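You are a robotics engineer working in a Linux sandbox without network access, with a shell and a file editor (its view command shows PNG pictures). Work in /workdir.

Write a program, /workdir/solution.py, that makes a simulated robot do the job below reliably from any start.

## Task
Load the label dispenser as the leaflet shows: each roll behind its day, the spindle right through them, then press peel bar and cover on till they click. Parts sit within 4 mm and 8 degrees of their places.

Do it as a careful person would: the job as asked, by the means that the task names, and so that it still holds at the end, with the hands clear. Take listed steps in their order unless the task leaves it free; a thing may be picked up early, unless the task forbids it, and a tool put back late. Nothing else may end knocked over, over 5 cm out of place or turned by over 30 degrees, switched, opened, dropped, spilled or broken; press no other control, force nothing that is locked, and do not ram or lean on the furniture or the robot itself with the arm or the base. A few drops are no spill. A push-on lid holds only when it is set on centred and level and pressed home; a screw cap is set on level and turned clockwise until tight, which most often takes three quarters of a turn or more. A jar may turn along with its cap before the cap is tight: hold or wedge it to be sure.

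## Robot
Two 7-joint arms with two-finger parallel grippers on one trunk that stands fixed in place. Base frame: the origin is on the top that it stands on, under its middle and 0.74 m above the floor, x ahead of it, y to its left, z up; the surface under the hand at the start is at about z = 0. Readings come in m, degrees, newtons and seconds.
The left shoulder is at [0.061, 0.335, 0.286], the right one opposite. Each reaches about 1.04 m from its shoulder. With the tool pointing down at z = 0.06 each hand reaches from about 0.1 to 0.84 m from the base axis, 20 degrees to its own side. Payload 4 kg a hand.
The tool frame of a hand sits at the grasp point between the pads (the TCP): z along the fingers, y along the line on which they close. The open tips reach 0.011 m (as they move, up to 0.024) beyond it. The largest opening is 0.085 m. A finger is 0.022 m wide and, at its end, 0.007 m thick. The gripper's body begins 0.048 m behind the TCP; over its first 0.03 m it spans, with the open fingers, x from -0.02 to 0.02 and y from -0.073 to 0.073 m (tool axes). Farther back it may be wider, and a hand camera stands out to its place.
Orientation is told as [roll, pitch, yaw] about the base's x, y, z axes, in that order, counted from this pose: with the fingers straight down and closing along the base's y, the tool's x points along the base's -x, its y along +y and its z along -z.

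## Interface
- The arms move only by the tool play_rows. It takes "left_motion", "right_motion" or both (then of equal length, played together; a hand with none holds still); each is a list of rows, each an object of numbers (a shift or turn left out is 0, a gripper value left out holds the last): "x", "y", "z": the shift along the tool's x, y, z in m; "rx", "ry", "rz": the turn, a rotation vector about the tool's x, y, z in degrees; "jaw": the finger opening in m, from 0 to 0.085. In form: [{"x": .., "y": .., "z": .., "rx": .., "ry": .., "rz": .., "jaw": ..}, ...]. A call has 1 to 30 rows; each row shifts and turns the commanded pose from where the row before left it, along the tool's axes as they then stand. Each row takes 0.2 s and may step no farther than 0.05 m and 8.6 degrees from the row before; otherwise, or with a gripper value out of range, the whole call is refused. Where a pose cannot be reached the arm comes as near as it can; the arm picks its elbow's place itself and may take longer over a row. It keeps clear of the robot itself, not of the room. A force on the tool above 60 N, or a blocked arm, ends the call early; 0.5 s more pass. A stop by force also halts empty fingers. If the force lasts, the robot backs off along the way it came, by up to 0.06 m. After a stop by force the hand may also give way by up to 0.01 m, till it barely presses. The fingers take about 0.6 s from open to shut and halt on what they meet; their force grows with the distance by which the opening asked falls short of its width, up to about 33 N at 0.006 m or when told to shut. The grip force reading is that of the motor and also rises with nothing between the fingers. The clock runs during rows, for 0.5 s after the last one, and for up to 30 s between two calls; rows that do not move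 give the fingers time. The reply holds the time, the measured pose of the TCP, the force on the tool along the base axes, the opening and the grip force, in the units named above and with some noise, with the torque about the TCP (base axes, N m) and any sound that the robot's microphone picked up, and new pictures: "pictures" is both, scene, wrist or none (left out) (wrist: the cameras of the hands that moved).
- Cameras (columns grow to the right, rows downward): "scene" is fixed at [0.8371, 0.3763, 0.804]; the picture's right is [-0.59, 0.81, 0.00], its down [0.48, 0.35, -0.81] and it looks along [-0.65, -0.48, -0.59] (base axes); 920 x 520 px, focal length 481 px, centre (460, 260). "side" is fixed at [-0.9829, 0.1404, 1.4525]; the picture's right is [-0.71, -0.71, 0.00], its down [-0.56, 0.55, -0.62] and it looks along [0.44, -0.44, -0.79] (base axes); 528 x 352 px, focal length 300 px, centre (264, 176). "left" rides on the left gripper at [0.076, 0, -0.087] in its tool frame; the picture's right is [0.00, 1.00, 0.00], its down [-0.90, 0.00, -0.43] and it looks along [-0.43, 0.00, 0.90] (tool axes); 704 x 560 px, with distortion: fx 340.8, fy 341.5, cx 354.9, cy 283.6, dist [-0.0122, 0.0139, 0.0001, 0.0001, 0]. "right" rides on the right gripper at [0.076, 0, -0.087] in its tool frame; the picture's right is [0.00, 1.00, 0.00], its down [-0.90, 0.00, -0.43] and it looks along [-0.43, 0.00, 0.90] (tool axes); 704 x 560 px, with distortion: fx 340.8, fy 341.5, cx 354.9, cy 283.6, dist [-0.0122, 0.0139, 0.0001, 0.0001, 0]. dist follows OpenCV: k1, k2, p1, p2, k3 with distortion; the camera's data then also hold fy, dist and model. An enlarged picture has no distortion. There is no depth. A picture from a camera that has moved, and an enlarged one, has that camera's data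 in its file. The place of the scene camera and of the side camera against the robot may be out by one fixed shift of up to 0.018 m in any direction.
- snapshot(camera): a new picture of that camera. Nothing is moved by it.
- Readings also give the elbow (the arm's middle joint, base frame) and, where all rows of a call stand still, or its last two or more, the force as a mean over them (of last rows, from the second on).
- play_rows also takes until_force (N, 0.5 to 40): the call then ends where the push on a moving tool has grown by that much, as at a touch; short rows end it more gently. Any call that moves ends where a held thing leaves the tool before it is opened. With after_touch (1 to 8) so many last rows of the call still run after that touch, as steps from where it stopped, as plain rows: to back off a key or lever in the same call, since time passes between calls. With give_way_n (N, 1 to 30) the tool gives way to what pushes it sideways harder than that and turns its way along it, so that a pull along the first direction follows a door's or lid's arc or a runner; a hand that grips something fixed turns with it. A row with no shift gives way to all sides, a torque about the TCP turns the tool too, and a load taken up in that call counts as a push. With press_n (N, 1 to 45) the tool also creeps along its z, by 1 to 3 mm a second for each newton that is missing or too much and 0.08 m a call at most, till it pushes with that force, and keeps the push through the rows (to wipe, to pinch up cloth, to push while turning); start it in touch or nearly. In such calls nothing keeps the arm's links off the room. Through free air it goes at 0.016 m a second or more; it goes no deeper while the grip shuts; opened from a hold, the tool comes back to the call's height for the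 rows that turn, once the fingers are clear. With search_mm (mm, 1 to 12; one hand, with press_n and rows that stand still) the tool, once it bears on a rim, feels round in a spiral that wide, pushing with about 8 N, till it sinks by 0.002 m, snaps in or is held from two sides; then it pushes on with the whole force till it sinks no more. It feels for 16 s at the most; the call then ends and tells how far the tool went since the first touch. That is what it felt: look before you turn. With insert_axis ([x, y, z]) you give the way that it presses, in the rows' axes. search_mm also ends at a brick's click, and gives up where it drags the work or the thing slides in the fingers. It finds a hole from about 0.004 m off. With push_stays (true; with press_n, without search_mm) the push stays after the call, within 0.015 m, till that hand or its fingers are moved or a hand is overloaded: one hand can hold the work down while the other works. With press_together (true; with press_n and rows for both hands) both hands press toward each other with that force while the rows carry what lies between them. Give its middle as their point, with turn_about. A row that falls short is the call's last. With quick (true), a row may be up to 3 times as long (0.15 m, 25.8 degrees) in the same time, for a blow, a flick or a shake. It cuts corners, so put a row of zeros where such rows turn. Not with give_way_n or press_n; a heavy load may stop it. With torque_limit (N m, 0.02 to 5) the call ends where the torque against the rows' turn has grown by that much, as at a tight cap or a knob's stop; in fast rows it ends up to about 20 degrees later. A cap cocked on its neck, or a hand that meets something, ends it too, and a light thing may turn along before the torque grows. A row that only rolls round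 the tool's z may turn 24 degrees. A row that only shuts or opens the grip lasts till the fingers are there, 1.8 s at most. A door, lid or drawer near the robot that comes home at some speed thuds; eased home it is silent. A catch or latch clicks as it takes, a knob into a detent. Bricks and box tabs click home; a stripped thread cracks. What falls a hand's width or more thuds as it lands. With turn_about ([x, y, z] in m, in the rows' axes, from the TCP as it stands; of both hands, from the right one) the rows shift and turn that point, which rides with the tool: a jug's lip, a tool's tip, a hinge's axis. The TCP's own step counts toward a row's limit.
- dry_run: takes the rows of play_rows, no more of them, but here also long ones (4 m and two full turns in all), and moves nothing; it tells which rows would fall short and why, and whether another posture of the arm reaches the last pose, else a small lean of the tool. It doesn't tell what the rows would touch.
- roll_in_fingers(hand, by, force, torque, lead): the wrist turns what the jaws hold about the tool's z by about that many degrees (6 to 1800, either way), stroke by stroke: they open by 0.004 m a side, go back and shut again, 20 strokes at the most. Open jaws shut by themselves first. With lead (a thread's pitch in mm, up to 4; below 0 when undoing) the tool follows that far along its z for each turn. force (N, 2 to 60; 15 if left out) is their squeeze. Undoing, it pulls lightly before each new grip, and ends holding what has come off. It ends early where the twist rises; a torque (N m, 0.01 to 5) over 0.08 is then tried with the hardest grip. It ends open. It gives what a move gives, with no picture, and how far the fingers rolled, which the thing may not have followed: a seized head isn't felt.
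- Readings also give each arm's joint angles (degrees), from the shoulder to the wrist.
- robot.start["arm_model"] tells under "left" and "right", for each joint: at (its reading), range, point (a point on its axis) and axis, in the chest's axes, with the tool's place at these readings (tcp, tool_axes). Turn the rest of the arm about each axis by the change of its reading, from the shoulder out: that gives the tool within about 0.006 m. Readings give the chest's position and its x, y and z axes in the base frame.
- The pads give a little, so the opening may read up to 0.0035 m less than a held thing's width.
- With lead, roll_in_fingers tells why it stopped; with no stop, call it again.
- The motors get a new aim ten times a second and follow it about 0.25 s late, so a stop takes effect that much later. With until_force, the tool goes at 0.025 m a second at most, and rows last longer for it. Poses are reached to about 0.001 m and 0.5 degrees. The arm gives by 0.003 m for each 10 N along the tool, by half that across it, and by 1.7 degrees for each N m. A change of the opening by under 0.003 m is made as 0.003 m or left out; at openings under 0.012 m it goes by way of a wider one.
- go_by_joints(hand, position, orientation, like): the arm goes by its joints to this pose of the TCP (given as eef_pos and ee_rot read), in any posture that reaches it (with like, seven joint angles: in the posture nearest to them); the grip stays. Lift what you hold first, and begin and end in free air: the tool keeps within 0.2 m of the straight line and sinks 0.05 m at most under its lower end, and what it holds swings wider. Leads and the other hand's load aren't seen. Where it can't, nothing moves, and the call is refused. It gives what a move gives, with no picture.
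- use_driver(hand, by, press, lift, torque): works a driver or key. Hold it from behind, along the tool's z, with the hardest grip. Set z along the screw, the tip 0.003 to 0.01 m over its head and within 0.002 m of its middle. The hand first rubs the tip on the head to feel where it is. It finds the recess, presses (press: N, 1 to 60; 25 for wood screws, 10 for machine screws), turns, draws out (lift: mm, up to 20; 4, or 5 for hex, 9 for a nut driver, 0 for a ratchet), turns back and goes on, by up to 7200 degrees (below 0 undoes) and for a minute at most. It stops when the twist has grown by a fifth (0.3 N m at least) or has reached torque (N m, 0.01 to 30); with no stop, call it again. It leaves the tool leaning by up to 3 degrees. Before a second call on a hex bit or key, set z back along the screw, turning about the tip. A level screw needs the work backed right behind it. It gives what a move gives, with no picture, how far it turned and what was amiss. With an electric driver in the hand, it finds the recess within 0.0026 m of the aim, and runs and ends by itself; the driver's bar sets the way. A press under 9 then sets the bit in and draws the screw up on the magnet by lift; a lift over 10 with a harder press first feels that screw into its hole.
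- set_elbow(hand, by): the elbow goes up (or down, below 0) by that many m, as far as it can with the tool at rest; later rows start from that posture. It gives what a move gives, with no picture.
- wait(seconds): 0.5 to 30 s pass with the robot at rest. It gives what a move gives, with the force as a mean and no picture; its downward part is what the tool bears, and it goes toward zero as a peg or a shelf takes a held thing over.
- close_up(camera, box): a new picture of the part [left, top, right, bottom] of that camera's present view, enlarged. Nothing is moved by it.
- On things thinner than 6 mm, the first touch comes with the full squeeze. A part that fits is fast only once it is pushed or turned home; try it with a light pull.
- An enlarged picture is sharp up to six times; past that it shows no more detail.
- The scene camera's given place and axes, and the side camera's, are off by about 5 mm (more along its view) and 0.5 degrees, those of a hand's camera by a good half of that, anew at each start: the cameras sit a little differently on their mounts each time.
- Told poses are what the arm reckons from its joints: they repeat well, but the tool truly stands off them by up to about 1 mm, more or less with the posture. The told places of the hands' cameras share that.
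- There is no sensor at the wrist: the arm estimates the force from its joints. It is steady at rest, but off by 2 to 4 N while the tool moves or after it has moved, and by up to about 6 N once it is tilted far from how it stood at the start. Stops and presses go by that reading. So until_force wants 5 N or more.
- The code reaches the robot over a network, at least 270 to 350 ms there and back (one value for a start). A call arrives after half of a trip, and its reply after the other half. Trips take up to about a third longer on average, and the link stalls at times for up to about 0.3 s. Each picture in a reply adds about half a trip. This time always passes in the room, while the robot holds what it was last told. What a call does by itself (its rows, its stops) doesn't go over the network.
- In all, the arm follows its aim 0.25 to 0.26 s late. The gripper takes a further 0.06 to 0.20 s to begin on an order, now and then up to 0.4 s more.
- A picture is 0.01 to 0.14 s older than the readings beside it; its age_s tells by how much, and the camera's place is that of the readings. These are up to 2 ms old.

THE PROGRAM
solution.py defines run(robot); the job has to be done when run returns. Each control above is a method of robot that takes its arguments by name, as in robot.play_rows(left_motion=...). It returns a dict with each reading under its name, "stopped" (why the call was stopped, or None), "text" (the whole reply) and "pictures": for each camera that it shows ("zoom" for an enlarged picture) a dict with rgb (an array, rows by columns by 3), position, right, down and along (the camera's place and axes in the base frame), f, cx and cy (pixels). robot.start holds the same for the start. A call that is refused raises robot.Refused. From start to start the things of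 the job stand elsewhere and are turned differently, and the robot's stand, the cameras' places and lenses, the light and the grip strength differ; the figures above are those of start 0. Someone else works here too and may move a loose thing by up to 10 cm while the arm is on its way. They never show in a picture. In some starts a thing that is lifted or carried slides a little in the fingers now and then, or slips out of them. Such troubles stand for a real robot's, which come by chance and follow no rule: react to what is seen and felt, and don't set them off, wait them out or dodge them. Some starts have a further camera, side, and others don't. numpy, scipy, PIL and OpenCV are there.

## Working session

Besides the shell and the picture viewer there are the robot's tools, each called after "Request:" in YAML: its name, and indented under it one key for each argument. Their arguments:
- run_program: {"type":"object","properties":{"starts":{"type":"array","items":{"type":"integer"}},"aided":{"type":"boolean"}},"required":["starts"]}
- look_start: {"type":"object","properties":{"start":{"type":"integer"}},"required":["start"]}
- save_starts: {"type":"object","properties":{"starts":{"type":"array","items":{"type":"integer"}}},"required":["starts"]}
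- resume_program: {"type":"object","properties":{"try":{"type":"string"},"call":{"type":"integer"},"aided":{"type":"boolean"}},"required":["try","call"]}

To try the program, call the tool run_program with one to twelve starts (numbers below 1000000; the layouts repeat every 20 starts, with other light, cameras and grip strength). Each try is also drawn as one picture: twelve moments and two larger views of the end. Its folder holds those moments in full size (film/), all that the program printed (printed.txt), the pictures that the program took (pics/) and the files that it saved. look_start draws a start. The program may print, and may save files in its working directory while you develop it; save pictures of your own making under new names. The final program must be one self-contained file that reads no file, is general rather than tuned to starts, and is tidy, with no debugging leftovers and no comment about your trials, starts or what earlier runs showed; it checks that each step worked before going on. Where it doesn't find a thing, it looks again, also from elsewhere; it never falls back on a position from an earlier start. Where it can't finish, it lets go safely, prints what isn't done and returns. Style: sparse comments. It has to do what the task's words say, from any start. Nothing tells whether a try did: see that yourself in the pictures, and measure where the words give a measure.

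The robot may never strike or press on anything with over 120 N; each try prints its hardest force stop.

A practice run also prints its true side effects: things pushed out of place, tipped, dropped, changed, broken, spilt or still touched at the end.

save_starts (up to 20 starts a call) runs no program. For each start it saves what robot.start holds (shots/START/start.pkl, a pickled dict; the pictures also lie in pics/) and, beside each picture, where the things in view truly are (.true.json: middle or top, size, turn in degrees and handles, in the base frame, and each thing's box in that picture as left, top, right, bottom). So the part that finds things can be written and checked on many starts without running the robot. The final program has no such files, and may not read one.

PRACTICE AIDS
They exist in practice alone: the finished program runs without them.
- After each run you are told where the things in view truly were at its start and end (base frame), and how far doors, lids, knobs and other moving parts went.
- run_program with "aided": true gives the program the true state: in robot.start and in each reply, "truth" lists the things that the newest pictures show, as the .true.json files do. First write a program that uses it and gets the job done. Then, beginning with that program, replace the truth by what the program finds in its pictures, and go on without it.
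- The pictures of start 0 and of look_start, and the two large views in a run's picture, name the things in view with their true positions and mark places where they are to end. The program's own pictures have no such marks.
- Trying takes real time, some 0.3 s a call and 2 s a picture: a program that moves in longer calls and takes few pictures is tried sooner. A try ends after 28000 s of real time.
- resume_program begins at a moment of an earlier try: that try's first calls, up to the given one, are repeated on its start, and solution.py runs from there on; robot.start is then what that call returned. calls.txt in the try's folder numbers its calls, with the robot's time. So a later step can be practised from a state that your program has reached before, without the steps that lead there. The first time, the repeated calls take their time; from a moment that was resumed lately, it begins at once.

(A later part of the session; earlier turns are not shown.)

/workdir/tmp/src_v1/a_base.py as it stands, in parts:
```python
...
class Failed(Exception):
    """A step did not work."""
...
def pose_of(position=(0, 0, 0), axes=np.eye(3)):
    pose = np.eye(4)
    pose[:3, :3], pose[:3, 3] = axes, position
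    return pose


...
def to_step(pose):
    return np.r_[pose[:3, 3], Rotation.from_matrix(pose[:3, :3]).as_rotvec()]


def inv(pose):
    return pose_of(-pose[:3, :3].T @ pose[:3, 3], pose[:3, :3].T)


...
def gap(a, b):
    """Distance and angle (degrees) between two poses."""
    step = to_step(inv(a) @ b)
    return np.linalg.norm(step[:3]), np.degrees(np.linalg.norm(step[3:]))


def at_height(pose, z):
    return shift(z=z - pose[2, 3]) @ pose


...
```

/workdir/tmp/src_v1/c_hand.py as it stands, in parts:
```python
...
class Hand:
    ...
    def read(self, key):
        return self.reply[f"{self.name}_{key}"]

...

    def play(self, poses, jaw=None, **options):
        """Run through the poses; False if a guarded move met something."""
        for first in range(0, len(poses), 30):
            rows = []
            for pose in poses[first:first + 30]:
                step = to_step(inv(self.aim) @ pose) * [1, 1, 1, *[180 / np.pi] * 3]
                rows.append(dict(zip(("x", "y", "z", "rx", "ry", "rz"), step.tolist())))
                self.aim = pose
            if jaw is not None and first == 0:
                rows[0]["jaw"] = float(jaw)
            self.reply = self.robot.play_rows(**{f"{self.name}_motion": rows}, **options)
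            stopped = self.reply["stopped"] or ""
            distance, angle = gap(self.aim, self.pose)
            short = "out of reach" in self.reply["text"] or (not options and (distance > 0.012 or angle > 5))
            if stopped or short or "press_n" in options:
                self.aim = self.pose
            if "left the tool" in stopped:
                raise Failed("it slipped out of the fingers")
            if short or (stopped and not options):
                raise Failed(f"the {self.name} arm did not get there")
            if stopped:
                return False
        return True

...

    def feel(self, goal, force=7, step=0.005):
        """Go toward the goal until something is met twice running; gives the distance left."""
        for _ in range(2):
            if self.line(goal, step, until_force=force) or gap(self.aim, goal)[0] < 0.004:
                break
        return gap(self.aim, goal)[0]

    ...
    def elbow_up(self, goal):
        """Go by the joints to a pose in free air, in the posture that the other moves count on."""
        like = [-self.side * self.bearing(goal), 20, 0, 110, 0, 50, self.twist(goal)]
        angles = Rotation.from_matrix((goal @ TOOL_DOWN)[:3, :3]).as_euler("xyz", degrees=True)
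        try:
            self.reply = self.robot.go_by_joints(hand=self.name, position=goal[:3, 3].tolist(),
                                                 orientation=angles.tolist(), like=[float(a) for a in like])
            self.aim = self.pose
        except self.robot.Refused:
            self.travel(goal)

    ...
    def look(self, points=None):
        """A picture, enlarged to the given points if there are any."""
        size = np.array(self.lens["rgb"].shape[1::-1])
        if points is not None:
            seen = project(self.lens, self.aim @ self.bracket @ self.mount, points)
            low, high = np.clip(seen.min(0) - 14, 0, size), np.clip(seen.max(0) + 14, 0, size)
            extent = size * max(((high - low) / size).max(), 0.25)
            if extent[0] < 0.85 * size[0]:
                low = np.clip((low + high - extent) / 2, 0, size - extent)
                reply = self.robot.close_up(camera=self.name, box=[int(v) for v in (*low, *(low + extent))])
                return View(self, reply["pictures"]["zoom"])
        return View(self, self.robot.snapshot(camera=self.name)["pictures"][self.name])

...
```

```bash
cd /workdir && sed -n 1,270p src/d_job.py
```

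```text
# ---------------------------------------------------------------- the job

CARRY = 0.07        # a carried part's lowest point
RUN_UP = 0.255      # the spindle's way from before the Sunday wall to its place
LOOKOUTS = [(x, y) for x in (0.3, 0.2, 0.42) for y in (0.3, -0.3, 0.0, 0.15, -0.15, 0.45, -0.45, 0.6, -0.6)]


def levelled(pose):
    """The same place and x axis, with y horizontal; a slight tilt is taken as none."""
    if abs(pose[2, 0]) < 0.04:
        return flat(*pose[:3, 3], yaw_of(pose))
    y = unit(np.cross(Z, pose[:3, 0])) if abs(pose[2, 0]) < 0.999 else pose[:3, 1]
    return pose_of(pose[:3, 3], np.stack([pose[:3, 0], y, np.cross(pose[:3, 0], y)], 1))


def offset(pose, place):
    """Shift (m) of a part in the axes of its place, and the angle between their x axes."""
    local = inv(place) @ pose
    return local[:3, 3], np.degrees(np.arccos(min(abs(local[0, 0]), 1)))


class Job:
    def __init__(self, robot):
        self.robot = robot
        self.hands = self.left, self.right = Hand(robot, "left"), Hand(robot, "right")
        self.dispenser = Dispenser()
        self.rolls = [Roll(day) for day in range(7)]
        self.spindle, self.bar, self.cover = Spindle(), PeelBar(), Cover()
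        self.parts = [*self.rolls, self.spindle, self.bar, self.cover]
        self.clutter = np.zeros((0, 2))
        self.calibrated = set()

    def use(self, hand):
        """Take the other hand out of the way."""
        for other in self.hands:
            if other is not hand and not other.held:
                other.park()
        return hand

    def hand_for(self, point, preferred):
        return self.use(preferred if preferred.side * point[1] > -0.17 else self.hands[preferred is self.left])

    # ---- finding

    def survey(self):
        """Look over both sides for the dispenser and for what stands round it."""
        views = [self.use(hand).look_at((0.3, hand.side * 0.22, 0), 0.4, 0) for hand in (self.right, self.left)]
        pose, quality = max((find_dispenser(self.dispenser, view) for view in views), key=lambda found: found[1])
        if quality > 0.35:
            self.dispenser.pose = at_height(pose, PLATE_TOP)
        self.clutter = np.array([view.at_level(pixel, 0.008)[:2] for view in views
                                 for blob in view.blobs("wood", 0.008, 30e-4)
                                 for pixel in cv2.convexHull(blob.astype(np.float32))[:, 0]]).reshape(-1, 2)
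        return views

    def see_dispenser(self, hand):
        """Measure the dispenser's pose as this hand reckons it."""
        dispenser = self.dispenser
        near = dispenser.pose[:2, 3] if dispenser.pose is not None else (0.3, 0)
        for spot in [None, near, *sorted(LOOKOUTS, key=lambda spot: np.hypot(*np.subtract(spot, near)))[:8]]:
            pose = dispenser.pose
            if spot is not None:
                pose, quality = find_dispenser(dispenser, self.use(hand).look_at((*spot, 0), 0.38, 0))
            if pose is None:
                continue
            pose = at_height(pose, PLATE_TOP)
            target = apply(pose, (0, -0.02, 0))
            view = self.use(hand).look_at(target, 0.27, 5, apply(pose, dispenser.corners * (1, 1, 0)))
            pose, quality = fit(dispenser, pose, [view], (6, 6, 0.7 if hand in self.calibrated else 4, 0, 0, 2), (7, 4, 2, 1))
            if quality > 0.5:
                dispenser.pose = pose
                return view
        raise Failed("the dispenser is not to be seen")

    def calibrate(self, hand):
        self.see_dispenser(hand)
        pose = self.dispenser.pose
        points = apply(pose, box_corners((-0.11, 0.11), (-0.065, 0.04), (0,)))
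        views = [hand.look_at(pose[:3, 3], 0.29, slant, points, yaw) for yaw, slant in ((20, 0), (190, 10), (110, 20))]
        pose = calibrate(hand, self.dispenser, pose, views)
        if pose is None:
            raise Failed("the dispenser does not show well")
        self.dispenser.pose = pose
        self.calibrated.add(hand)

    def inspect(self, part, guess):
        """Measure a part from two sides near where it is thought to be."""
        middle = apply(guess, part.corners.mean(0))
        hand = self.hand_for(middle, self.left if part in self.rolls else self.right)
        region = np.concatenate([apply(guess, part.corners) + d for d in box_corners((-0.02, 0.02), (-0.02, 0.02), (0,))])
        distance = 0.24 if part in self.rolls else 0.28
        slender = part in (self.spindle, self.bar) and middle[0] < 0.38
        slant, swing = (0, self.swing_out(hand, guess, 28)) if slender else (28, np.eye(4))
        first = hand.look_at(middle, distance, slant, region, swing=swing)
        part.in_dispenser = self.inside(part, guess)
        found = [fit(part, guess, [first], part.slack, (4, 3, 2, 1.5))]
        if found[0][1] < 0.8:
            found += spot_part(part, first)
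        pose, quality = max(found, key=lambda found: found[1])
        if quality < 0.4:
            return None
        second = hand.look_at(apply(pose, part.corners.mean(0)), distance, 0, apply(pose, part.corners))
        part.in_dispenser = self.inside(part, pose)
        pose, quality = fit(part, pose, [first, second], (6, 6, 8, 0, 5, 5), (6, 4, 2, 1.5))
        return (hand, levelled(pose)) if quality > 0.55 else None

    def inside(self, part, pose):
        """Whether a part at this pose reaches into the dispenser's trough."""
        points = apply(inv(self.dispenser.pose) @ pose, np.linspace(*np.sort(part.corners[:, 0])[[0, -1]], 9)[:, None] * X)
        return box_distance(box_corners((-WALL_X, WALL_X), (0.012, 0.04), (0.015, 0.045)), points) < 0

    @staticmethod
    def swing_out(hand, pose, degrees):
        """A turn about a part's long axis that takes the hand away from its shoulder."""
        axis = pose[:3, 0]
        return turn(axis, degrees * np.sign(np.cross(axis, Z) @ (pose[:3, 3] - hand.shoulder)))

    def find(self, part):
        """Measure the part's pose; gives the hand that is to take it."""
        found = self.inspect(part, part.pose) if part.pose is not None else None
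        near = part.pose[:2, 3] if part.pose is not None else (0.3, 0.3 if part in self.rolls else -0.3)
        spots = [near, *sorted(LOOKOUTS, key=lambda spot: np.hypot(*np.subtract(spot, near)))]
        while not found and spots:
            spot = np.r_[spots.pop(0), 0.02]
            hand = self.hand_for(spot, self.left if part in self.rolls else self.right)
            view = hand.look_at(spot, 0.36, 15, spot + box_corners((-0.15, 0.15), (-0.17, 0.17), (0,)))
            for other in self.parts:
                if other is not part and other.pose is None and (other in self.rolls) == (part in self.rolls):
                    other.pose = next((pose for pose, quality in spot_part(other, view) if quality > 0.5), None)
            for pose in best_distinct([(quality, pose) for pose, quality in spot_part(part, view)], 0.3, 2):
                found = found or self.inspect(part, pose)
        if not found:
            raise Failed("it is not to be seen")
        hand, part.pose = found
        return hand

    # ---- the dispenser's place

    def working_pose(self):
        """Between the boards, with the Sunday end toward the right hand."""
        def merit(pose):
            room = np.linalg.norm(self.clutter - pose[:2, 3], axis=1).min(initial=0.17)
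            return room - 0.1 * gap(pose, self.dispenser.pose)[0]
        return max((flat(0.255, y, PLATE_TOP, -90) for y in np.arange(-0.15, 0.22, 0.005)), key=merit)

    def stand_dispenser(self):
        dispenser = self.dispenser
        self.see_dispenser(self.left)
        start, goal = dispenser.pose, self.working_pose()
        distance, angle = gap(start, goal)
        if distance < 0.015 and angle < 3:
            return
        sweep = wrap(yaw_of(goal) - yaw_of(start))
        count = int(abs(sweep) / 4) + 1
        turning = [shift(z=0.015) @ goal @ turn(Z, sweep * (k / count - 1)) for k in range(count + 1)]

        def strain(option):
            hand, grip = option
            tools = [pose @ grip for pose in [start, *turning]]
            cramped = -min(0, *(hand.ease(tool) for tool in tools))
            return max(abs(hand.twist(tool)) for tool in tools) + 50 * cramped + 20 * (hand is self.right)

        hand, grip = min(product(self.hands, (dispenser.grip, dispenser.grip @ turn(Z, 180))), key=strain)
        self.use(hand).travel(shift(z=0.07) @ start @ grip, jaw=0.08)
        for height in (0.03, 0.0):
            if hand.feel(shift(z=height) @ start @ grip) > 0.003:
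                raise Failed("the fingers met something")
            if fit(dispenser, start, [hand.look()], (2, 2, 1, 0, 0, 1))[1] < 0.3:
                raise Failed("it has been moved")
        hand.held, hand.origin = dispenser, hand.aim
        if abs(hand.set_jaw(0) - dispenser.width) > 0.005:
            raise Failed("the grip missed")
        hand.line(shift(z=0.015) @ hand.aim, 0.004)
        hand.line(turning[0] @ grip, 0.008)
        hand.origin, dispenser.pose = None, goal
        hand.play([pose @ grip for pose in turning])
        hand.line(goal @ grip, 0.003)
        self.release(hand, 0.08)
        self.see_dispenser(hand)
        if gap(dispenser.pose, goal)[0] > 0.015:
            raise Failed("it did not end where it should")

    # ---- taking and letting go

    def room(self, part, tool):
        """How far the hand, opened for a part, is from the other things."""
        points = apply(tool, hand_points(part.width + part.margin / 2))
        return min(thing.distance(apply(inv(thing.pose), points)) for thing in [self.dispenser, *self.parts]
                   if thing is not part and thing.pose is not None)

    def ways_to_hold(self, part, pose):
        """Pairs of the part's pose, turned about its axis if it is round, and the tool's pose in that frame."""
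        above = tip_reach(part.width) - part.depth
        if abs(pose[2, 0]) > 0.6:
            return [(pose @ turn(Z, end) @ turn(X, lean),
                     shift(0.003 * np.sign(pitch)) @ turn(Y, pitch) @ turn(Z, flip) @ shift(z=above + 0.004) @ TOOL_DOWN)
                    for end, lean, pitch, flip in product((0, 180), range(0, 360, 15), (38, -38), part.flips)]
        if part.reversible and (inv(self.seat(part)) @ pose)[0, 0] < 0:
            pose = pose @ turn(Z, 180)
        return [(pose @ turn(X, lean), turn(Y, pitch) @ turn(Z, flip) @ shift(-part.along, 0, above) @ TOOL_DOWN)
                for lean, pitch, flip in product(part.leans, part.pitches, part.flips)]

    def choose_grip(self, hand, part, pose):
        floor = apply(pose, part.corners)[:, 2].min()
        points = hand_points(part.width)

        def cost(way):
            tool, placed = way[0] @ way[1], self.seat(part) @ way[1]
            if not hand.reaches(tool) or apply(tool, points)[:, 2].min() < floor:
                return np.inf
            leans = [np.degrees(np.linalg.norm(yaw_and_lean(end)[1])) for end in (tool, placed)]
            tight = sum(max(0.001 - self.room(part, end), 0) for end in (tool, tool @ shift(z=-0.03), placed))
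            return leans[0] + 2 * leans[1] + 5000 * tight + 5 * (placed[1, 0] * hand.side > 0) \
                + 0.02 * (abs(hand.twist(tool)) + abs(hand.twist(placed))) + 200 * (abs(hand.twist(placed)) > 160)

        way = min(self.ways_to_hold(part, pose), key=cost)
        if cost(way) == np.inf:
            raise Failed("it lies out of reach")
        return way

    def grasp(self, hand, part):
        pose, grip = self.choose_grip(hand, part, part.pose)
        hover = pose @ grip @ shift(z=-0.075)
        hand.travel(hand.eased(at_height(hover, max(hover[2, 3], safe_height(hover)))), jaw=part.width + part.margin)
        if hand.aim[2, 3] > hover[2, 3] + 0.01:
            hand.feel(hover, step=0.008)
        for height in (0.04, 0.0):
            if hand.feel(pose @ grip @ shift(z=-height), step=0.008) > 0.003:
                raise Failed("the fingers met something")
            view = hand.look(apply(pose, part.corners))
            seen, quality = fit(part, pose, [view], (2, 2, 1, 0, 0.1, 1), (3, 2, 1))
            if quality < 0.4 or gap(seen, pose)[0] > 0.005:
                raise Failed("it has been moved")
            pose = seen
        hand.held, hand.origin, hand.holds = part, hand.aim, inv(hand.pose) @ pose
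        hand.holds[1, 3] = 0
        if abs(hand.set_jaw(0) - part.width) > 0.004:
            raise Failed("the grip missed")

    def lift(self, hand, part, height=CARRY):
        lowest = apply(hand.aim @ hand.holds, part.corners)[:, 2].min()
        hand.line(shift(z=0.012) @ hand.aim, 0.004)
        hand.line(hand.eased(shift(z=max(height - 0.012 - lowest, 0.01)) @ hand.aim, least=-6), 0.012)

    def pick(self, part):
        hand = self.find(part)
        self.grasp(hand, part)
        self.lift(hand, part)
        return hand

    def release(self, hand, opening):
        hand.held = None
        hand.set_jaw(min(opening, 0.085))
        hand.line(shift(z=0.012) @ hand.aim, 0.006)
        hand.line(shift(z=0.063) @ hand.aim, 0.02)

    def let_go_safely(self):
        for hand in self.hands:
            thing = hand.held
            if thing and hand.set_jaw(0) > 0.004:
                if thing is self.spindle:
                    self.withdraw(hand)
                if hand.origin is not None and gap(hand.aim, hand.origin)[0] > 0.02:
                    hand.rise(max(hand.origin[2, 3] + 0.065, 0.115))
                    hand.travel(at_height(hand.origin, hand.aim[2, 3]), pace=0.7)
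                hand.feel(at_height(hand.aim, 0.02) if hand.origin is None else hand.origin)
                self.release(hand, thing.width + 0.01)
            elif thing and thing is not self.dispenser:
```

```bash
cd /workdir && sed -n 270,530p src/d_job.py; cat src/e_run.py; cat src/dev.py
```

```text
            elif thing and thing is not self.dispenser:
                thing.pose = at_height(hand.aim @ hand.holds, thing.pose[2, 3])
            hand.held = None
            hand.rise(0.14)

    # ---- setting parts in

    def seat(self, part):
        return self.dispenser.pose @ part.seat

    def sits(self, part, views):
        seat = self.seat(part)
        part.in_dispenser = True
        pose, quality = fit(part, seat, views, (3, 3, 1, 0, 1, 2), (4, 3, 2, 1))
        (along, across, above), angle = offset(pose, seat)
        return quality > 0.35 and np.hypot(along, across) < 0.0035 and abs(above) < 0.005 and angle < 6

    @staticmethod
    def holding_at(hand, pose, run=0.0):
        """The tool's pose that holds the part at a pose, a round one leant as the arm needs for a run along it."""
        def ease(tool):
            return min(hand.ease(shift(*(s * pose[:3, 0])) @ tool) for s in np.linspace(0, run, 6))

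        tools = [pose @ turn(X, lean) @ inv(hand.holds) for lean in sorted(range(-14, 15, 2), key=abs)]
        if not isinstance(hand.held, (Roll, Spindle)):
            return tools[0]
        return next((tool for tool in tools if ease(tool) > -1), max(tools, key=ease))

    def check_hold(self, hand, part):
        """Measure how the part sits in the fingers."""
        view = hand.look()
        guess = view.tool @ hand.holds
        held, quality = fit(part, guess, [view], (4, 1, 3, 0, 4, 1), (5, 3, 2, 1))
        if part is self.cover and gap(held, guess)[1] < 4.5:  # the handle is too short to show a small tilt
            held, quality = fit(part, guess, [view], (4, 1, 3, 0, 0, 0.3), (5, 3, 2, 1))
        if quality < 0.45:
            raise Failed("it has shifted in the fingers")
        hand.holds = inv(view.tool) @ held
        return view

    def check_dispenser(self, views):
        pose, quality = fit(self.dispenser, self.dispenser.pose, views, (1.5, 1.5, 0.3, 0, 0, 0.1), (4, 2, 1))
        if quality < 0.25:
            raise Failed("the dispenser has been moved")
        self.dispenser.pose = pose

    def bring_over(self, hand, part, height):
        """Hold a part above its seat and look at both; gives the tool's pose that seats it."""
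        goal = self.holding_at(hand, self.seat(part))
        hand.rise(goal[2, 3] + height)
        hand.travel(at_height(goal, hand.aim[2, 3]), pace=0.8)
        if hand.aim[2, 3] > goal[2, 3] + height + 0.005 and hand.feel(shift(z=height) @ goal, step=0.008) > 0.003:
            raise Failed("something is in the way")
        self.check_dispenser([self.check_hold(hand, part)])
        return self.holding_at(hand, self.seat(part))

    def load_roll(self, roll):
        hand = self.pick(roll)
        goal = self.bring_over(hand, roll, 0.063)
        hand.line(shift(z=0.055) @ goal, 0.004)
        if hand.feel(shift(z=-0.001) @ goal, 6, 0.005) > 0.007:
            raise Failed("it does not go down into its bay")
        roll.pose = self.seat(roll)
        self.dispenser.empty = False
        self.release(hand, roll.width + 0.01)
        if not self.sits(roll, [self.see_dispenser(hand)]):
            raise Failed("it does not sit in its bay")

    def line_up(self, hand):
        """Bring the held spindle into line with its holes, as seen from two sides by the other hand."""
        spindle, dispenser, other = self.spindle, self.dispenser, self.hands[hand is self.left]
        for _ in range(3):
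            held = hand.pose @ hand.holds
            region = np.r_[apply(held, spindle.corners), apply(dispenser.pose, box_corners((-0.03, 0.11), (-0.065, 0), (0,)))]
            views = [other.look_at(apply(held, (0.19, 0, 0)), 0.27, -8, region, swing=turn(Y, degrees)) for degrees in (35, 0)]
            for view in views:
                view.hide(hand.pose, hand.opening)
            held, quality = fit(spindle, held, views, (1.5, 1.5, 2, 0, 6, 0.7), (25, 12, 6, 3, 2))
            if quality < 0.3:
                raise Failed("it has shifted in the fingers")
            self.check_dispenser(views)
            hand.holds = inv(hand.pose) @ held
            wanted = self.seat(spindle) @ shift(-RUN_UP)
            hand.line(self.holding_at(hand, wanted, RUN_UP), 0.003)
            if abs(apply(inv(wanted) @ held, spindle.tip * X)[1:]).max() < 0.008:
                return other.park()
        raise Failed("it does not stay in line")

    def thread(self, hand):
        """Slide the held spindle home, yielding sideways; where it snags, draw back and aim the tip a little aside."""
        def to_go():
            return -(inv(seat) @ hand.aim @ hand.holds)[0, 3]

        def tool(back, yaw=0, tilt=0):
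            pivot = back if back < self.spindle.tip - 0.025 else 0
            aimed = seat @ shift(pivot - back) @ turn(Z, yaw) @ turn(Y, -tilt) @ shift(-pivot)
            return aimed @ lean @ inv(hand.holds)

        seat, idle = self.seat(self.spindle), hand.force
        lean = pose_of(axes=(inv(seat) @ self.holding_at(hand, seat @ shift(-to_go()), to_go()) @ hand.holds)[:3, :3])
        for aside in product((0, 0.7, -0.7), (0, 0.7, -0.7, 1.4)):
            stalls = 0
            while stalls < 2:
                before = to_go()
                hand.line(tool(before, *aside), 0.003)
                hand.line(tool(max(before - 0.04, -0.003), *aside), 0.005, until_force=7)
                if to_go() < 0.0015:
                    return
                sideways = (hand.force - idle) @ seat[:3, :3] * (0, 1, 1)
                if np.linalg.norm(sideways) > 4:
                    seat = seat @ shift(*(0.3 * MM * sideways))
                stalls += before - to_go() < 0.003
            hand.line(tool(min(to_go() + 0.012, RUN_UP), *aside), 0.004)
        raise Failed("it does not go through")

    def withdraw(self, hand):
        """Draw the held spindle out of the dispenser."""
        held = hand.aim @ hand.holds
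        inserted = RUN_UP + offset(held, self.seat(self.spindle))[0][0]
        if inserted > 0.005 and self.inside(self.spindle, held):
            hand.line(shift(*(-inserted * held[:3, 0])) @ hand.aim, 0.006)

    def knob_gap(self, hand):
        """How far the spindle's knob stands off the Sunday wall."""
        spindle = self.spindle
        view = hand.look_at(apply(self.seat(spindle), (-0.005, 0, 0)), 0.22, 0)
        self.check_dispenser([view])
        spindle.in_dispenser = True
        spindle.pose, quality = fit(spindle, self.seat(spindle), [view], (8, 2, 0.5, 0, 0.3, 0.3), (9, 5, 3, 1.5))
        if quality < 0.4:
            raise Failed("its knob is not at the wall")
        return -offset(spindle.pose, self.seat(spindle))[0][0]

    def poke(self, hand, start, end, force):
        """Come down with shut fingers and push along a line."""
        hand.travel(hand.eased(at_height(start, max(start[2, 3] + 0.03, 0.125))), jaw=0)
        if hand.feel(start, step=0.008) < 0.003:
            hand.line(end, 0.0015, until_force=force)
        heard = "heard" in hand.reply["text"]
        hand.line(start, 0.004)
        hand.rise(0.13)
        return heard

    def insert_spindle(self):
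        spindle = self.spindle
        hand = self.find(spindle)
        if spindle.in_dispenser:
            knob, out = spindle.pose[:3, 3], -offset(spindle.pose, self.seat(spindle))[0][0]
            ahead = apply(self.seat(spindle), max(0.014, 0.1 - out) * X)
            spindle.pose = levelled(pose_of(knob, np.outer(unit(ahead - knob), X)))
        self.grasp(hand, spindle)
        if not spindle.in_dispenser:
            start = self.holding_at(hand, self.seat(spindle) @ shift(-RUN_UP), RUN_UP)
            self.lift(hand, spindle, CARRY if gap(hand.aim, start)[1] < 45 else 0.28)
            hand.travel(at_height(start, hand.aim[2, 3]), pace=0.7)
            if hand.feel(start) > 0.003:
                raise Failed("something is in the way")
            self.line_up(hand)
        self.thread(hand)
        self.check_dispenser([hand.look()])
        spindle.pose = self.seat(spindle)
        self.release(hand, spindle.width + 0.008)
        for _ in range(3):
            out = self.knob_gap(hand)
            if out < 0.0015:
                return
            home = self.seat(spindle) @ shift(-0.022, 0, tip_reach(0) - 0.005) @ turn(Z, 180) @ TOOL_DOWN
            home, axis = hand.eased(home, spindle.pose[:3, 3]), self.seat(spindle)[:3, 0]
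            self.poke(hand, shift(*(-(out + 0.008) * axis)) @ home, shift(*(0.002 * axis)) @ home, 6)
        raise Failed("it does not go right home")

    def hook_in(self, hand, goal):
        """Dip the peel bar's Monday end into its clip and slide it to the stop, so that the other end clears its own."""
        end = self.seat(self.bar) @ shift(-0.112)
        dipped, along = end @ shift(z=0.004) @ turn(Y, -3) @ inv(end) @ goal, end[:3, 0]
        hand.line(shift(*(0.003 * along + 0.016 * Z)) @ dipped, 0.004)
        hand.feel(shift(*(0.003 * along)) @ dipped, 7, 0.004)
        hand.line(shift(*(-0.0022 * along)) @ dipped, 0.0015)
        return shift(*(-0.0015 * along)) @ goal

    def press_on(self, part):
        hand = self.pick(part)
        goal = self.bring_over(hand, part, 0.03)
        if part is self.bar:
            goal = self.hook_in(hand, goal)
        else:
            hand.line(shift(z=0.022) @ goal, 0.004)
        if hand.feel(goal, 8, 0.004) > 0.008:
            raise Failed("it does not go down on its place")
        for force in (30, 40):
            hand.line(shift(z=-0.022) @ goal, 0.0015, until_force=force)
            fast = "heard" in hand.reply["text"] or not hand.line(shift(z=0.006) @ hand.aim, 0.001, until_force=6)
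            if fast:
                break
        part.pose = self.seat(part)
        self.release(hand, part.width + 0.008)
        top = part.pose @ shift(z=0.007 + tip_reach(0)) @ turn(Z, 90 - 90 * np.sign((inv(part.pose) @ goal @ TOOL_DOWN)[0, 0])) @ TOOL_DOWN
        if not (fast or self.poke(hand, shift(z=0.008) @ top, shift(z=-0.02) @ top, 40)):
            raise Failed("it does not click")
        if not self.sits(part, [self.see_dispenser(hand)]):
            raise Failed("it does not sit in its place")

    # ---- the whole

    def attempt(self, what, step, *arguments):
        for again in range(5):
            try:
                if again:
                    self.let_go_safely()
                    self.regain()
                return step(*arguments)
            except (Failed, self.robot.Refused) as trouble:
                print(f"{what}: {trouble}")
        raise Failed(what)

    def regain(self):
        """After a mishap, make sure of where the dispenser stands."""
        if self.spindle.in_dispenser:
            self.see_dispenser(self.right)
        elif len(self.calibrated) == 2:
            self.stand_dispenser()

    def prepare(self):
        for hand in self.hands:
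            hand.line(at_height(hand.aim, max(hand.aim[2, 3], 0.32)), 0.03)
            hand.elbow_up(hand.home)
        self.survey()

    def check_rolls(self):
        view = self.see_dispenser(self.left)
        for roll in self.rolls:
            roll.done = roll.done and self.sits(roll, [view])

    def work(self):
        self.attempt("first look", self.prepare)
        for hand in (self.right, self.left):
            self.attempt("camera check", self.calibrate, hand)
        self.attempt("dispenser", self.stand_dispenser)
        for _ in range(3):
            for roll in self.rolls:
                if not roll.done:
                    self.attempt(roll.name, self.load_roll, roll)
                    roll.done = True
            self.attempt("rolls", self.check_rolls)
            if all(roll.done for roll in self.rolls):
                break
        else:
            raise Failed("rolls")
        self.attempt("dispenser", self.stand_dispenser)
        self.attempt("spindle", self.insert_spindle)
        self.spindle.done = True
        for part in (self.bar, self.cover):
            self.attempt(part.name, self.press_on, part)
            part.done = True


def run(robot):
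    job = Job(robot)
    try:
        job.work()
    except Failed:
        print("Not done:", ", ".join(part.name for part in job.parts if not part.done))
    for step in (job.let_go_safely, job.left.park, job.right.park):
        try:
            step()
        except (Failed, robot.Refused) as trouble:
            print(f"clearing the hands: {trouble}")


# ======== development only
import pickle as _pk, time as _tm, traceback as _tb, builtins as _bi, sys as _sys
_log = open("log.txt", "a")
def log(*a):
    _bi.print(*a, file=_log); _log.flush()
def print(*a):
    _bi.print(*a); log("PRINT", *a)
def fmt(p):
    return "%s yaw %.2f tilt %.2f" % (np.round(p[:3, 3] * 1000, 1), yaw_of(p), np.degrees(np.arcsin(np.clip(p[2, 0], -1, 1))))
class Spy:
    def __init__(self, robot):
        self.r = robot; self.start = robot.start; self.Refused = robot.Refused; self.n = 0; self.truth = {t['name']: t for t in robot.start.get('truth') or []}
    def __getattr__(self, name):
        f = getattr(self.r, name)
        def call(**kw):
            self.n += 1
            try:
                r = f(**kw)
            except self.Refused as e:
                log("   #%d %s REFUSED %s" % (self.n, name, e)); self.n -= 1; raise
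            for t in r.get('truth') or []: self.truth[t['name']] = t
            h = kw.get('hand') or ('left' if 'left_motion' in kw else 'right' if 'right_motion' in kw else None)
            if h and h + '_eef_pos' in r:
                extra = [l for l in r['text'].split('\n') if not l.startswith(('t:', 'left_', 'right_', 'chest', 'left joints', 'right joints', 'truth'))]
                extra = ' | '.join(extra).replace('; the commanded pose is now the measured one', '').replace('the force on the tool changed by as much as was asked', 'TOUCH')
                log("   #%d t=%.0f %s %s %s %s F%s w%.1f j%s %s" % (self.n, r['t'], h[0], np.round(np.array(r[h + '_eef_pos']) * 1000, 1), r[h + '_ee_rot'], {k: v for k, v in kw.items() if 'motion' not in k and k not in ('hand', 'like', 'position', 'orientation')} or '', r[h + '_contact_force'], r[h + '_gripper_width'] * 1000, ' '.join(str(int(j)) for j in r[h + '_joint angles']), extra))
            return r
        return call
_view_init = View.__init__
_count = [0]
_job = [None]
def _state():
    j = _job[0]
    if j is None: return None
    return dict(model=j.robot.start.get('arm_model'), chest=j.robot.start.get('chest position'), hands={h.name: {k: (getattr(v, 'name', None) if k == 'held' else v) for k, v in vars(h).items() if k in ('mount', 'gain', 'bracket', 'held', 'holds', 'origin', 'aim', 'shoulder')} for h in j.hands},
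                things={t.name: {k: v for k, v in vars(t).items() if k in ('pose', 'done', 'empty', 'in_dispenser')} for t in [j.dispenser, *j.parts]}, clutter=j.clutter)
def _spy_init(self, hand, picture):
    _view_init(self, hand, picture)
    _count[0] += 1; self.index = _count[0]
    log("   view %d (call %d)" % (self.index, hand.robot.n))
    pic = dict(picture); pic['rgb'] = cv2.imencode('.png', picture['rgb'])[1]
    _pk.dump(dict(picture=pic, name=hand.name, opening=hand.opening, bracket=hand.bracket, mount=hand.mount, gain=hand.gain, truth=dict(hand.robot.truth), state=_state(), call=hand.robot.n, lens={k: v for k, v in hand.lens.items() if k != 'rgb'}), open("v%03d.pkl" % self.index, "wb"))
View.__init__ = _spy_init
_fit = fit
def fit(thing, pose, views, slack, *a):
    p, q = _fit(thing, pose, views, slack, *a)
    who = _sys._getframe(1).f_code.co_name
    if who not in ('spot_part', 'find_dispenser', '<listcomp>', 'calibrate'):
        log("fit %s in %s v%s: %s q=%.2f moved %s" % (thing.name, who, [v.index for v in views], fmt(p), q, np.round(to_step(inv(pose) @ p) * [1e3, 1e3, 1e3, 57.3, 57.3, 57.3], 1)))
    return p, q
_job_init = Job.__init__
def _spy_job(self, robot):
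    _job_init(self, robot); _job[0] = self
Job.__init__ = _spy_job
def restore(job, state):
    things = {t.name: t for t in [job.dispenser, *job.parts]}
    for n, d in state['things'].items():
        for k, v in d.items(): setattr(things[n], k, v)
    for h in job.hands:
        for k, v in state['hands'][h.name].items():
            if k != 'aim': setattr(h, k, things.get(v) if k == 'held' else v)
        job.calibrated.add(h)
    job.clutter = state['clutter']
_run = run
def run(robot):
    robot = Spy(robot)
    t0 = _tm.process_time()
    try:
        if 'STATE' in globals():
            robot.start.setdefault('arm_model', STATE['model'])
            job = Job(robot); restore(job, STATE)
            experiment(job, robot)
        else:
            _run(robot)
    except Exception:
        log(_tb.format_exc()); raise
    finally:
        log('cpu %.0f s' % (_tm.process_time() - t0))
```

```bash
cd /workdir && cat offline.py; cat lq.py; cat lg.py; cat show.py; cat around.py; cat e24.py; cat e26.py; cat x.py
```

```text
import pickle,glob,cv2,numpy as np,types
def core(*parts):
    ns={}
    src=''.join(open(f'src/{p}.py').read() for p in parts)
    open('tmp/core.py','w').write(src)
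    exec(compile(src,'tmp/core.py','exec'),ns); return ns
def rec(run,i):
    d=pickle.load(open(f'runs/{run}/v{i:03d}.pkl','rb')); d['picture']['rgb']=cv2.imdecode(d['picture']['rgb'],1); return d
def mkview(ns,run,i,hands=None):
    d=rec(run,i)
    h=hands.get(d['name']) if hands is not None else None
    if h is None:
        h=types.SimpleNamespace(name=d['name'],bracket=d['bracket'],mount=d['mount'],gain=d.get('gain'),lens=d['lens'])
        if hands is not None: hands[d['name']]=h
    h.opening=d['opening']
    v=ns['View'](h,d['picture']); v.truth=d['truth']; return v
def draw(ns,view,items):
    im=np.ascontiguousarray(view.lens['rgb'][:,:,::-1]).copy()
    im[view.clear<.5]=im[view.clear<.5]*.5+np.array([60,0,60])
    for thing,pose in items:
        if pose is None: continue
        for p,t,o,c in thing.edges(ns['apply'](ns['inv'](pose),view.eye)):
            q,n,f,vis=view.find_edges(ns['apply'](pose,p),t@pose[:3,:3].T,o@pose[:3,:3].T,c,0.0015)
            P=view.project(ns['apply'](pose,p))
            for a,b,ff,vv in zip(P,q,f,vis):
                if vv: cv2.circle(im,tuple(((a-.5)*16).astype(int)),16,(0,255,0) if ff and np.linalg.norm(a-b)<2*max(.5,view.scale(pose[:3,3])*2e-4) else (255,0,255),-1,cv2.LINE_AA,4)
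    return im
import sys,re,subprocess
# lq.py run [from to]: log without plain moves
out=subprocess.run(['python3','lg.py',*sys.argv[1:]],capture_output=True,text=True).stdout.split('\n')
for l in out:
    if l.startswith(' #') and not re.search('TOUCH|heard|stop|left the|reach|REFUSED',l): continue
    print(re.sub(r' j-?\d+( -?\d+){6}','',l).replace(' tilt',' t').replace(' yaw',' y').replace('moved ','')[:200])
import sys,re
# lg.py run [from_call to_call] : compact log
L=open(f'runs/{sys.argv[1]}/log.txt').read().split('\n'); a,b=(int(sys.argv[2]),int(sys.argv[3])) if len(sys.argv)>3 else (0,10**6); n=0
for l in L:
    m=re.match(r'   #(\d+)',l)
    if m: n=int(m[1])
    if a<=n<=b and not l.startswith('   view'):
        l=re.sub(r'; the commanded pose now.*?got','',l).replace("'until_force'",'uf').replace('stopped in ','').replace(' (left hand)','').replace(' (right hand)','')
        print(re.sub(r' +',' ',l)[:330])
import sys,pickle,cv2,numpy as np
def im(run,i):
    d=pickle.load(open(f'runs/{run}/v{i:03d}.pkl','rb')); return cv2.imdecode(d['picture']['rgb'],1)[:,:,::-1]
def sheet(ims,cols,w,out='tmp/a.png'):
    h=int(w*560/704); ims=[cv2.resize(np.ascontiguousarray(i),(w,h),interpolation=cv2.INTER_AREA) for i in ims]
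    while len(ims)%cols: ims.append(ims[0]*0)
    cv2.imwrite(out,np.vstack([np.hstack(ims[i:i+cols]) for i in range(0,len(ims),cols)]))
if __name__=='__main__':
    # show.py cols width run:i,i,i ...
    ims=[]
    for a in sys.argv[3:]:
        r,l=a.split(':'); ims+=[im(r,int(i)) for i in l.split(',')]
    sheet(ims,int(sys.argv[1]),int(sys.argv[2]))
import sys,re,subprocess
# around.py run pattern before after [nth]
out=subprocess.run(['python3','lg.py',sys.argv[1]],capture_output=True,text=True).stdout.split('\n')
hits=[i for i,l in enumerate(out) if re.search(sys.argv[2],l)]
i=hits[int(sys.argv[5]) if len(sys.argv)>5 else 0]
for l in out[max(0,i-int(sys.argv[3])):i+int(sys.argv[4])+1]:
    print(re.sub(r' j-?\d+( -?\d+){6}','',l).replace(' tilt',' t').replace(' yaw',' y').replace('moved ','')[:220])
from offline import *
import show,sys
ns=core('a_base','b_view','b2_models','c_hand','d_job'); g=types.SimpleNamespace(**ns)
ims=[]
for run,i,day in (('020_start1',56,6),('020_start11',int(sys.argv[1]),2)):
    v=mkview(ns,run,i); d=rec(run,i); r=g.Roll(day)
    guess=v.tool@d['state']['hands']['left']['holds']
    pose,q=g.fit(r,guess,[v],(4,1,3,0,4,1),(5,3,2,1))
    print(i,np.round(guess[:3,3]*1e3,1),np.round(pose[:3,3]*1e3,1),q,v.truth[g.DAYS[day][0].lower()+' label roll'])
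    ims+=[draw(ns,v,[(r,guess)]),draw(ns,v,[(r,pose)])]
show.sheet([np.ascontiguousarray(i[200:480,176:528]) for i in ims],2,704)
from offline import *
import show,sys,re
ns=core('a_base','b_view','b2_models','c_hand','d_job'); g=types.SimpleNamespace(**ns)
strips=[]
def strip(v,pose):
    xs=np.arange(0.01,0.26,0.001); pts=g.apply(pose,xs[:,None]*g.X); n=g.unit(np.cross(pose[:3,0],pts-v.eye))
    o=np.arange(-0.014,0.014,0.0004)
    im=(np.clip(g.sample(v.image,v.project(pts[:,None]+n[:,None]*o[:,None])),0,1)*255).astype(np.uint8)[:,:,::-1].copy()
    im[::10,[22,23,47,48]]=(0,0,255); im[:,0]=0
    return im
for run in sorted(glob.glob('runs/018_*')+glob.glob('runs/02[0-9]_*'))[int(sys.argv[1]):int(sys.argv[2])]:
    L=open(run+'/log.txt').read(); run=run[5:]
    for m in re.finditer(r'in line_up v\[([\d, ]+)\]',L):
        ids=eval(m[1]); vs=[mkview(ns,run,i) for i in ids]; d=rec(run,ids[-1]); R=d['state']['hands']['right']; s=g.Spindle()
        for v in vs: v.hide(R['aim'],0.0196)
        guess=R['aim']@R['holds']
        pose,q=g.fit(s,guess,vs,(1.5,1.5,2,0,6,.7),(25,12,6,3,2))
        t=vs[-1].truth
        print(run,ids,'q %.2f'%q,'mid err',np.round(g.apply(pose,(.116,0,0))*1e3-np.array(t['roll spindle']['centre'])*1e3,1),'disp err',np.round((d['state']['things']['dispenser']['pose'][:2,3]-t['label dispenser']['centre'][:2])*1e3,1))
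        strips.append(np.hstack([strip(v,pose) for v in vs[:2]]))
while len(strips)%6: strips.append(strips[0]*0)
cv2.imwrite('tmp/a.png',cv2.resize(np.vstack([np.hstack(strips[i:i+6]) for i in range(0,len(strips),6)]),None,fx=1.7,fy=1.5))
def experiment(job, robot):
    L, R = job.hands
    part = job.cover
    R.aim = R.pose
    job.check_dispenser([job.check_hold(R, part)])
    goal = job.holding_at(R, job.seat(part))
    log('truth', robot.truth.get('dispenser cover'))
    for d in ((0,0,0),(1.5,0,0),(-1.5,0,0),(2.5,0,0),(-2.5,0,0),(3.5,0,0),(-3.5,0,0),(0,3,0),(0,-3,0),(0,0,2),(0,0,-2)):
        s = job.seat(part)
        g = s @ flat(d[0]*MM, d[1]*MM, 0, d[2]) @ inv(s) @ goal
        R.line(shift(z=0.024) @ g, 0.004)
        R.line(shift(z=0.003) @ g, 0.003, until_force=8)
        v = R.look()
        log('OFFSET', d, 'left', np.round(gap(R.pose, g)[0]*1e3,1), R.force, robot.truth.get('dispenser cover'))
        R.line(shift(z=0.026) @ g, 0.004)
        job.check_dispenser([job.check_hold(R, part)])
        goal = job.holding_at(R, job.seat(part))
```

View /workdir/start0/pics/000_scene.png

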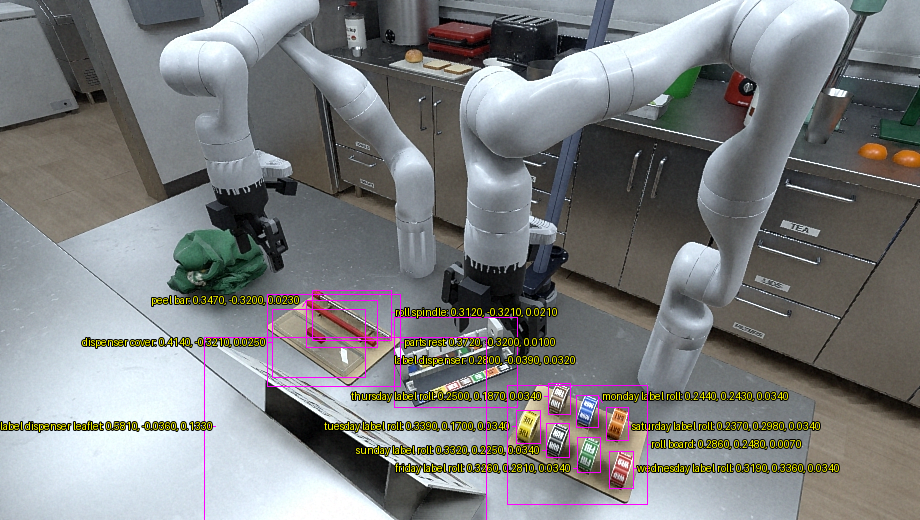

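```bash
cd /workdir && ls runs/ && ls runs/020_start0 | head -20 && grep -h "stopped\|TOUCH" runs/020_start1/log.txt | sed 's/.*j-\?[0-9]*\( -\?[0-9]*\)\{6\}//' | sed 's/[0-9]\+/N/g' | sort | uniq -c | sort -rn | head; grep -h "left the tool" runs/020*/log.txt | cut -c1-420
```

```text
002_start0
003_start0
004_start0
005_start1
006_start1
006_start11
006_start13
006_start16
006_start2
006_start7
007_start1
008_start1
009_start1
010_start1
011_start1
012_start0
013_start0
014_start0
015_start0
016_start0
017_start0
018_start3
018_start4
019_start3
020_start0
020_start1
020_start10
020_start11
020_start2
020_start5
020_start6
020_start7
020_start8
020_start9
calls.txt
film
film.png
log.txt
pics
printed.txt
solution.py
v001.pkl
v002.pkl
v003.pkl
v004.pkl
v005.pkl
v006.pkl
v007.pkl
v008.pkl
v009.pkl
v010.pkl
v011.pkl
v012.pkl
v013.pkl
     27  stopped in row N (right hand): TOUCH; the commanded pose now lies on the row's line, as far along as the tool got
      8  stopped in row N (left hand): TOUCH; the commanded pose now lies on the row's line, as far along as the tool got
      2  heard: snap | stopped in row N (right hand): TOUCH; the commanded pose now lies on the row's line, as far along as the tool got
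   #459 t=803 r [ 354.8 -187.2  120.9] [0.1, 0.3, -91.1]  F[-0.8, -1.3, -0.6] w0.0 j35 19 12 124 -7 36 71 stopped in row 8 (right hand): the held thing left the tool
   #477 t=830 r [303.5 -72.8 124.2] [-0.1, 0.0, -87.4]  F[-0.9, -0.7, -1.6] w0.0 j45 21 0 119 0 39 46 stopped in row 9 (right hand): the held thing left the tool
   #38 t=98 l [255.2  42.3  45.7] [-0.1, 0.0, 109.0]  F[0.8, 0.1, 0.1] w0.0 j54 31 -1 124 2 23 12 stopped in row 4 (left hand): the held thing left the tool
   #39 t=99 l [255.   42.5  45.8] [-0.1, 0.0, 109.0]  F[-0.6, -0.4, 0.3] w0.0 j54 31 -1 124 2 23 12 stopped in row 1 (left hand): the held thing left the tool
   #39 t=102 r [254.5  -1.7  47.4] [-0.2, 0.2, 175.5]  F[0.5, -0.7, -0.2] w0.0 j60 33 1 118 -1 27 -62 stopped in row 4 (right hand): the held thing left the tool
   #306 t=580 r [ 408.8 -243.1  114.7] [0.1, 0.3, -87.1]  F[2.6, -1.1, -1.4] w0.0 j2 24 -15 118 9 38 69 stopped in row 5 (right hand): the held thing left the tool
   #261 t=482 r [ 288.  -102.8   98.7] [0.3, -0.5, -88.8]  F[2.2, -0.5, -0.4] w0.0 j48 21 3 126 -1 31 47 stopped in row 8 (right hand): the held thing left the tool
```

```bash
cd /workdir && cp -r src tmp/src_v2 && python3 - <<'EOF'
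import re
p='src/a_base.py'; s=open(p).read()
s=s.replace('''def at_height(pose, z):''','''def between(a, b, share):
    spin = Rotation.from_rotvec(share * to_step(inv(a) @ b)[3:]).as_matrix()
    return pose_of((a + share * (b - a))[:3, 3], a[:3, :3] @ spin)


def at_height(pose, z):''')
open(p,'w').write(s)

p='src/c_hand.py'; s=open(p).read()
old=s[s.index('    def play(self'):s.index('    def feel(self')]
new='''    def play(self, poses, jaw=None, force=None):
        """Run through the poses; False if a straight move, guarded by a force, met something."""
        for first in range(0, len(poses), 30):
            start, rows = self.aim, []
            for pose in poses[first:first + 30]:
                step = to_step(inv(self.aim) @ pose) * [1, 1, 1, *[180 / np.pi] * 3]
                rows.append(dict(zip(("x", "y", "z", "rx", "ry", "rz"), step.tolist())))
                self.aim = pose
            if jaw is not None and first == 0:
                rows[0]["jaw"] = float(jaw)
            try:
                self.reply = self.robot.play_rows(**{f"{self.name}_motion": rows}, **({"until_force": force} if force else {}))
            except self.robot.Refused:
                self.aim = start
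                raise
            stopped = self.reply["stopped"] or ""
            distance, angle = gap(self.aim, self.pose)
            if "row's line" in self.reply["text"]:
                way = (self.aim - start)[:3, 3]
                self.aim = between(start, self.aim, way @ (self.pose - start)[:3, 3] / max(way @ way, 1e-8))
                return False
            if stopped or "out of reach" in self.reply["text"] or distance > 0.012 or angle > 5:
                self.aim = self.pose
                if "left the tool" not in stopped:
                    raise Failed(f"the {self.name} arm did not get there")
                if self.held and not self.dropped:
                    self.dropped = True
                    raise Failed("it slipped out of the fingers")
                return self.line(poses[-1], 0.008, jaw, force)
        return True

    def line(self, goal, step=0.02, jaw=None, force=None):
        distance, angle = gap(self.aim, goal)
        count = int(max(distance / step, angle / 5)) + 1
        return self.play([between(self.aim, goal, (k + 1) / count) for k in range(count)], jaw, force)

    def settle(self):
        """At rest, the robot's commanded pose is about where the tool is."""
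        spin = max(0.0, 1 - 0.7 / max(gap(self.aim, self.pose)[1], 0.1))
        self.aim = pose_of(between(self.aim, self.pose, 0.6)[:3, 3], between(self.aim, self.pose, spin)[:3, :3])

'''
s=s.replace(old,new)
s=s.replace('if self.line(goal, step, until_force=force) or','if self.line(goal, step, force=force) or')
s=s.replace('''like=[float(a) for a in like])
            self.aim = self.pose''','''like=[float(a) for a in like])
            self.aim = self.pose if self.reply["stopped"] else goal''')
s=s.replace('''        size = np.array(self.lens["rgb"].shape[1::-1])
''','''        self.settle()
        size = np.array(self.lens["rgb"].shape[1::-1])
''')
open(p,'w').write(s)
EOF
grep -h "left the tool\|row's line" runs/020_start0/calls.txt | head -5; head -5 runs/020_start0/calls.txt; python3 e24.py 36
```

```text
1 1.0 s play_rows
2 3.9 s go_by_joints
3 4.8 s play_rows
4 8.7 s go_by_joints
5 11.8 s play_rows
56 [283.7 -71.1  97.1] [283.4 -76.  101. ] 0.6197183098591549 {'name': 'sunday label roll', 'centre': [0.283, -0.071, 0.097], 'size': [0.052, 0.052, 0.024], 'yaw': 40.0, 'tilt': 91, 'foot_top_z': [0.071, 0.123]}
36 [285.8  66.9  98. ] [285.1  65.2  96.2] 0.4050632911392405 {'name': 'wednesday label roll', 'centre': [0.285, 0.066, 0.09], 'size': [0.052, 0.052, 0.024], 'yaw': 90.0, 'tilt': 95, 'foot_top_z': [0.063, 0.116]}
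```

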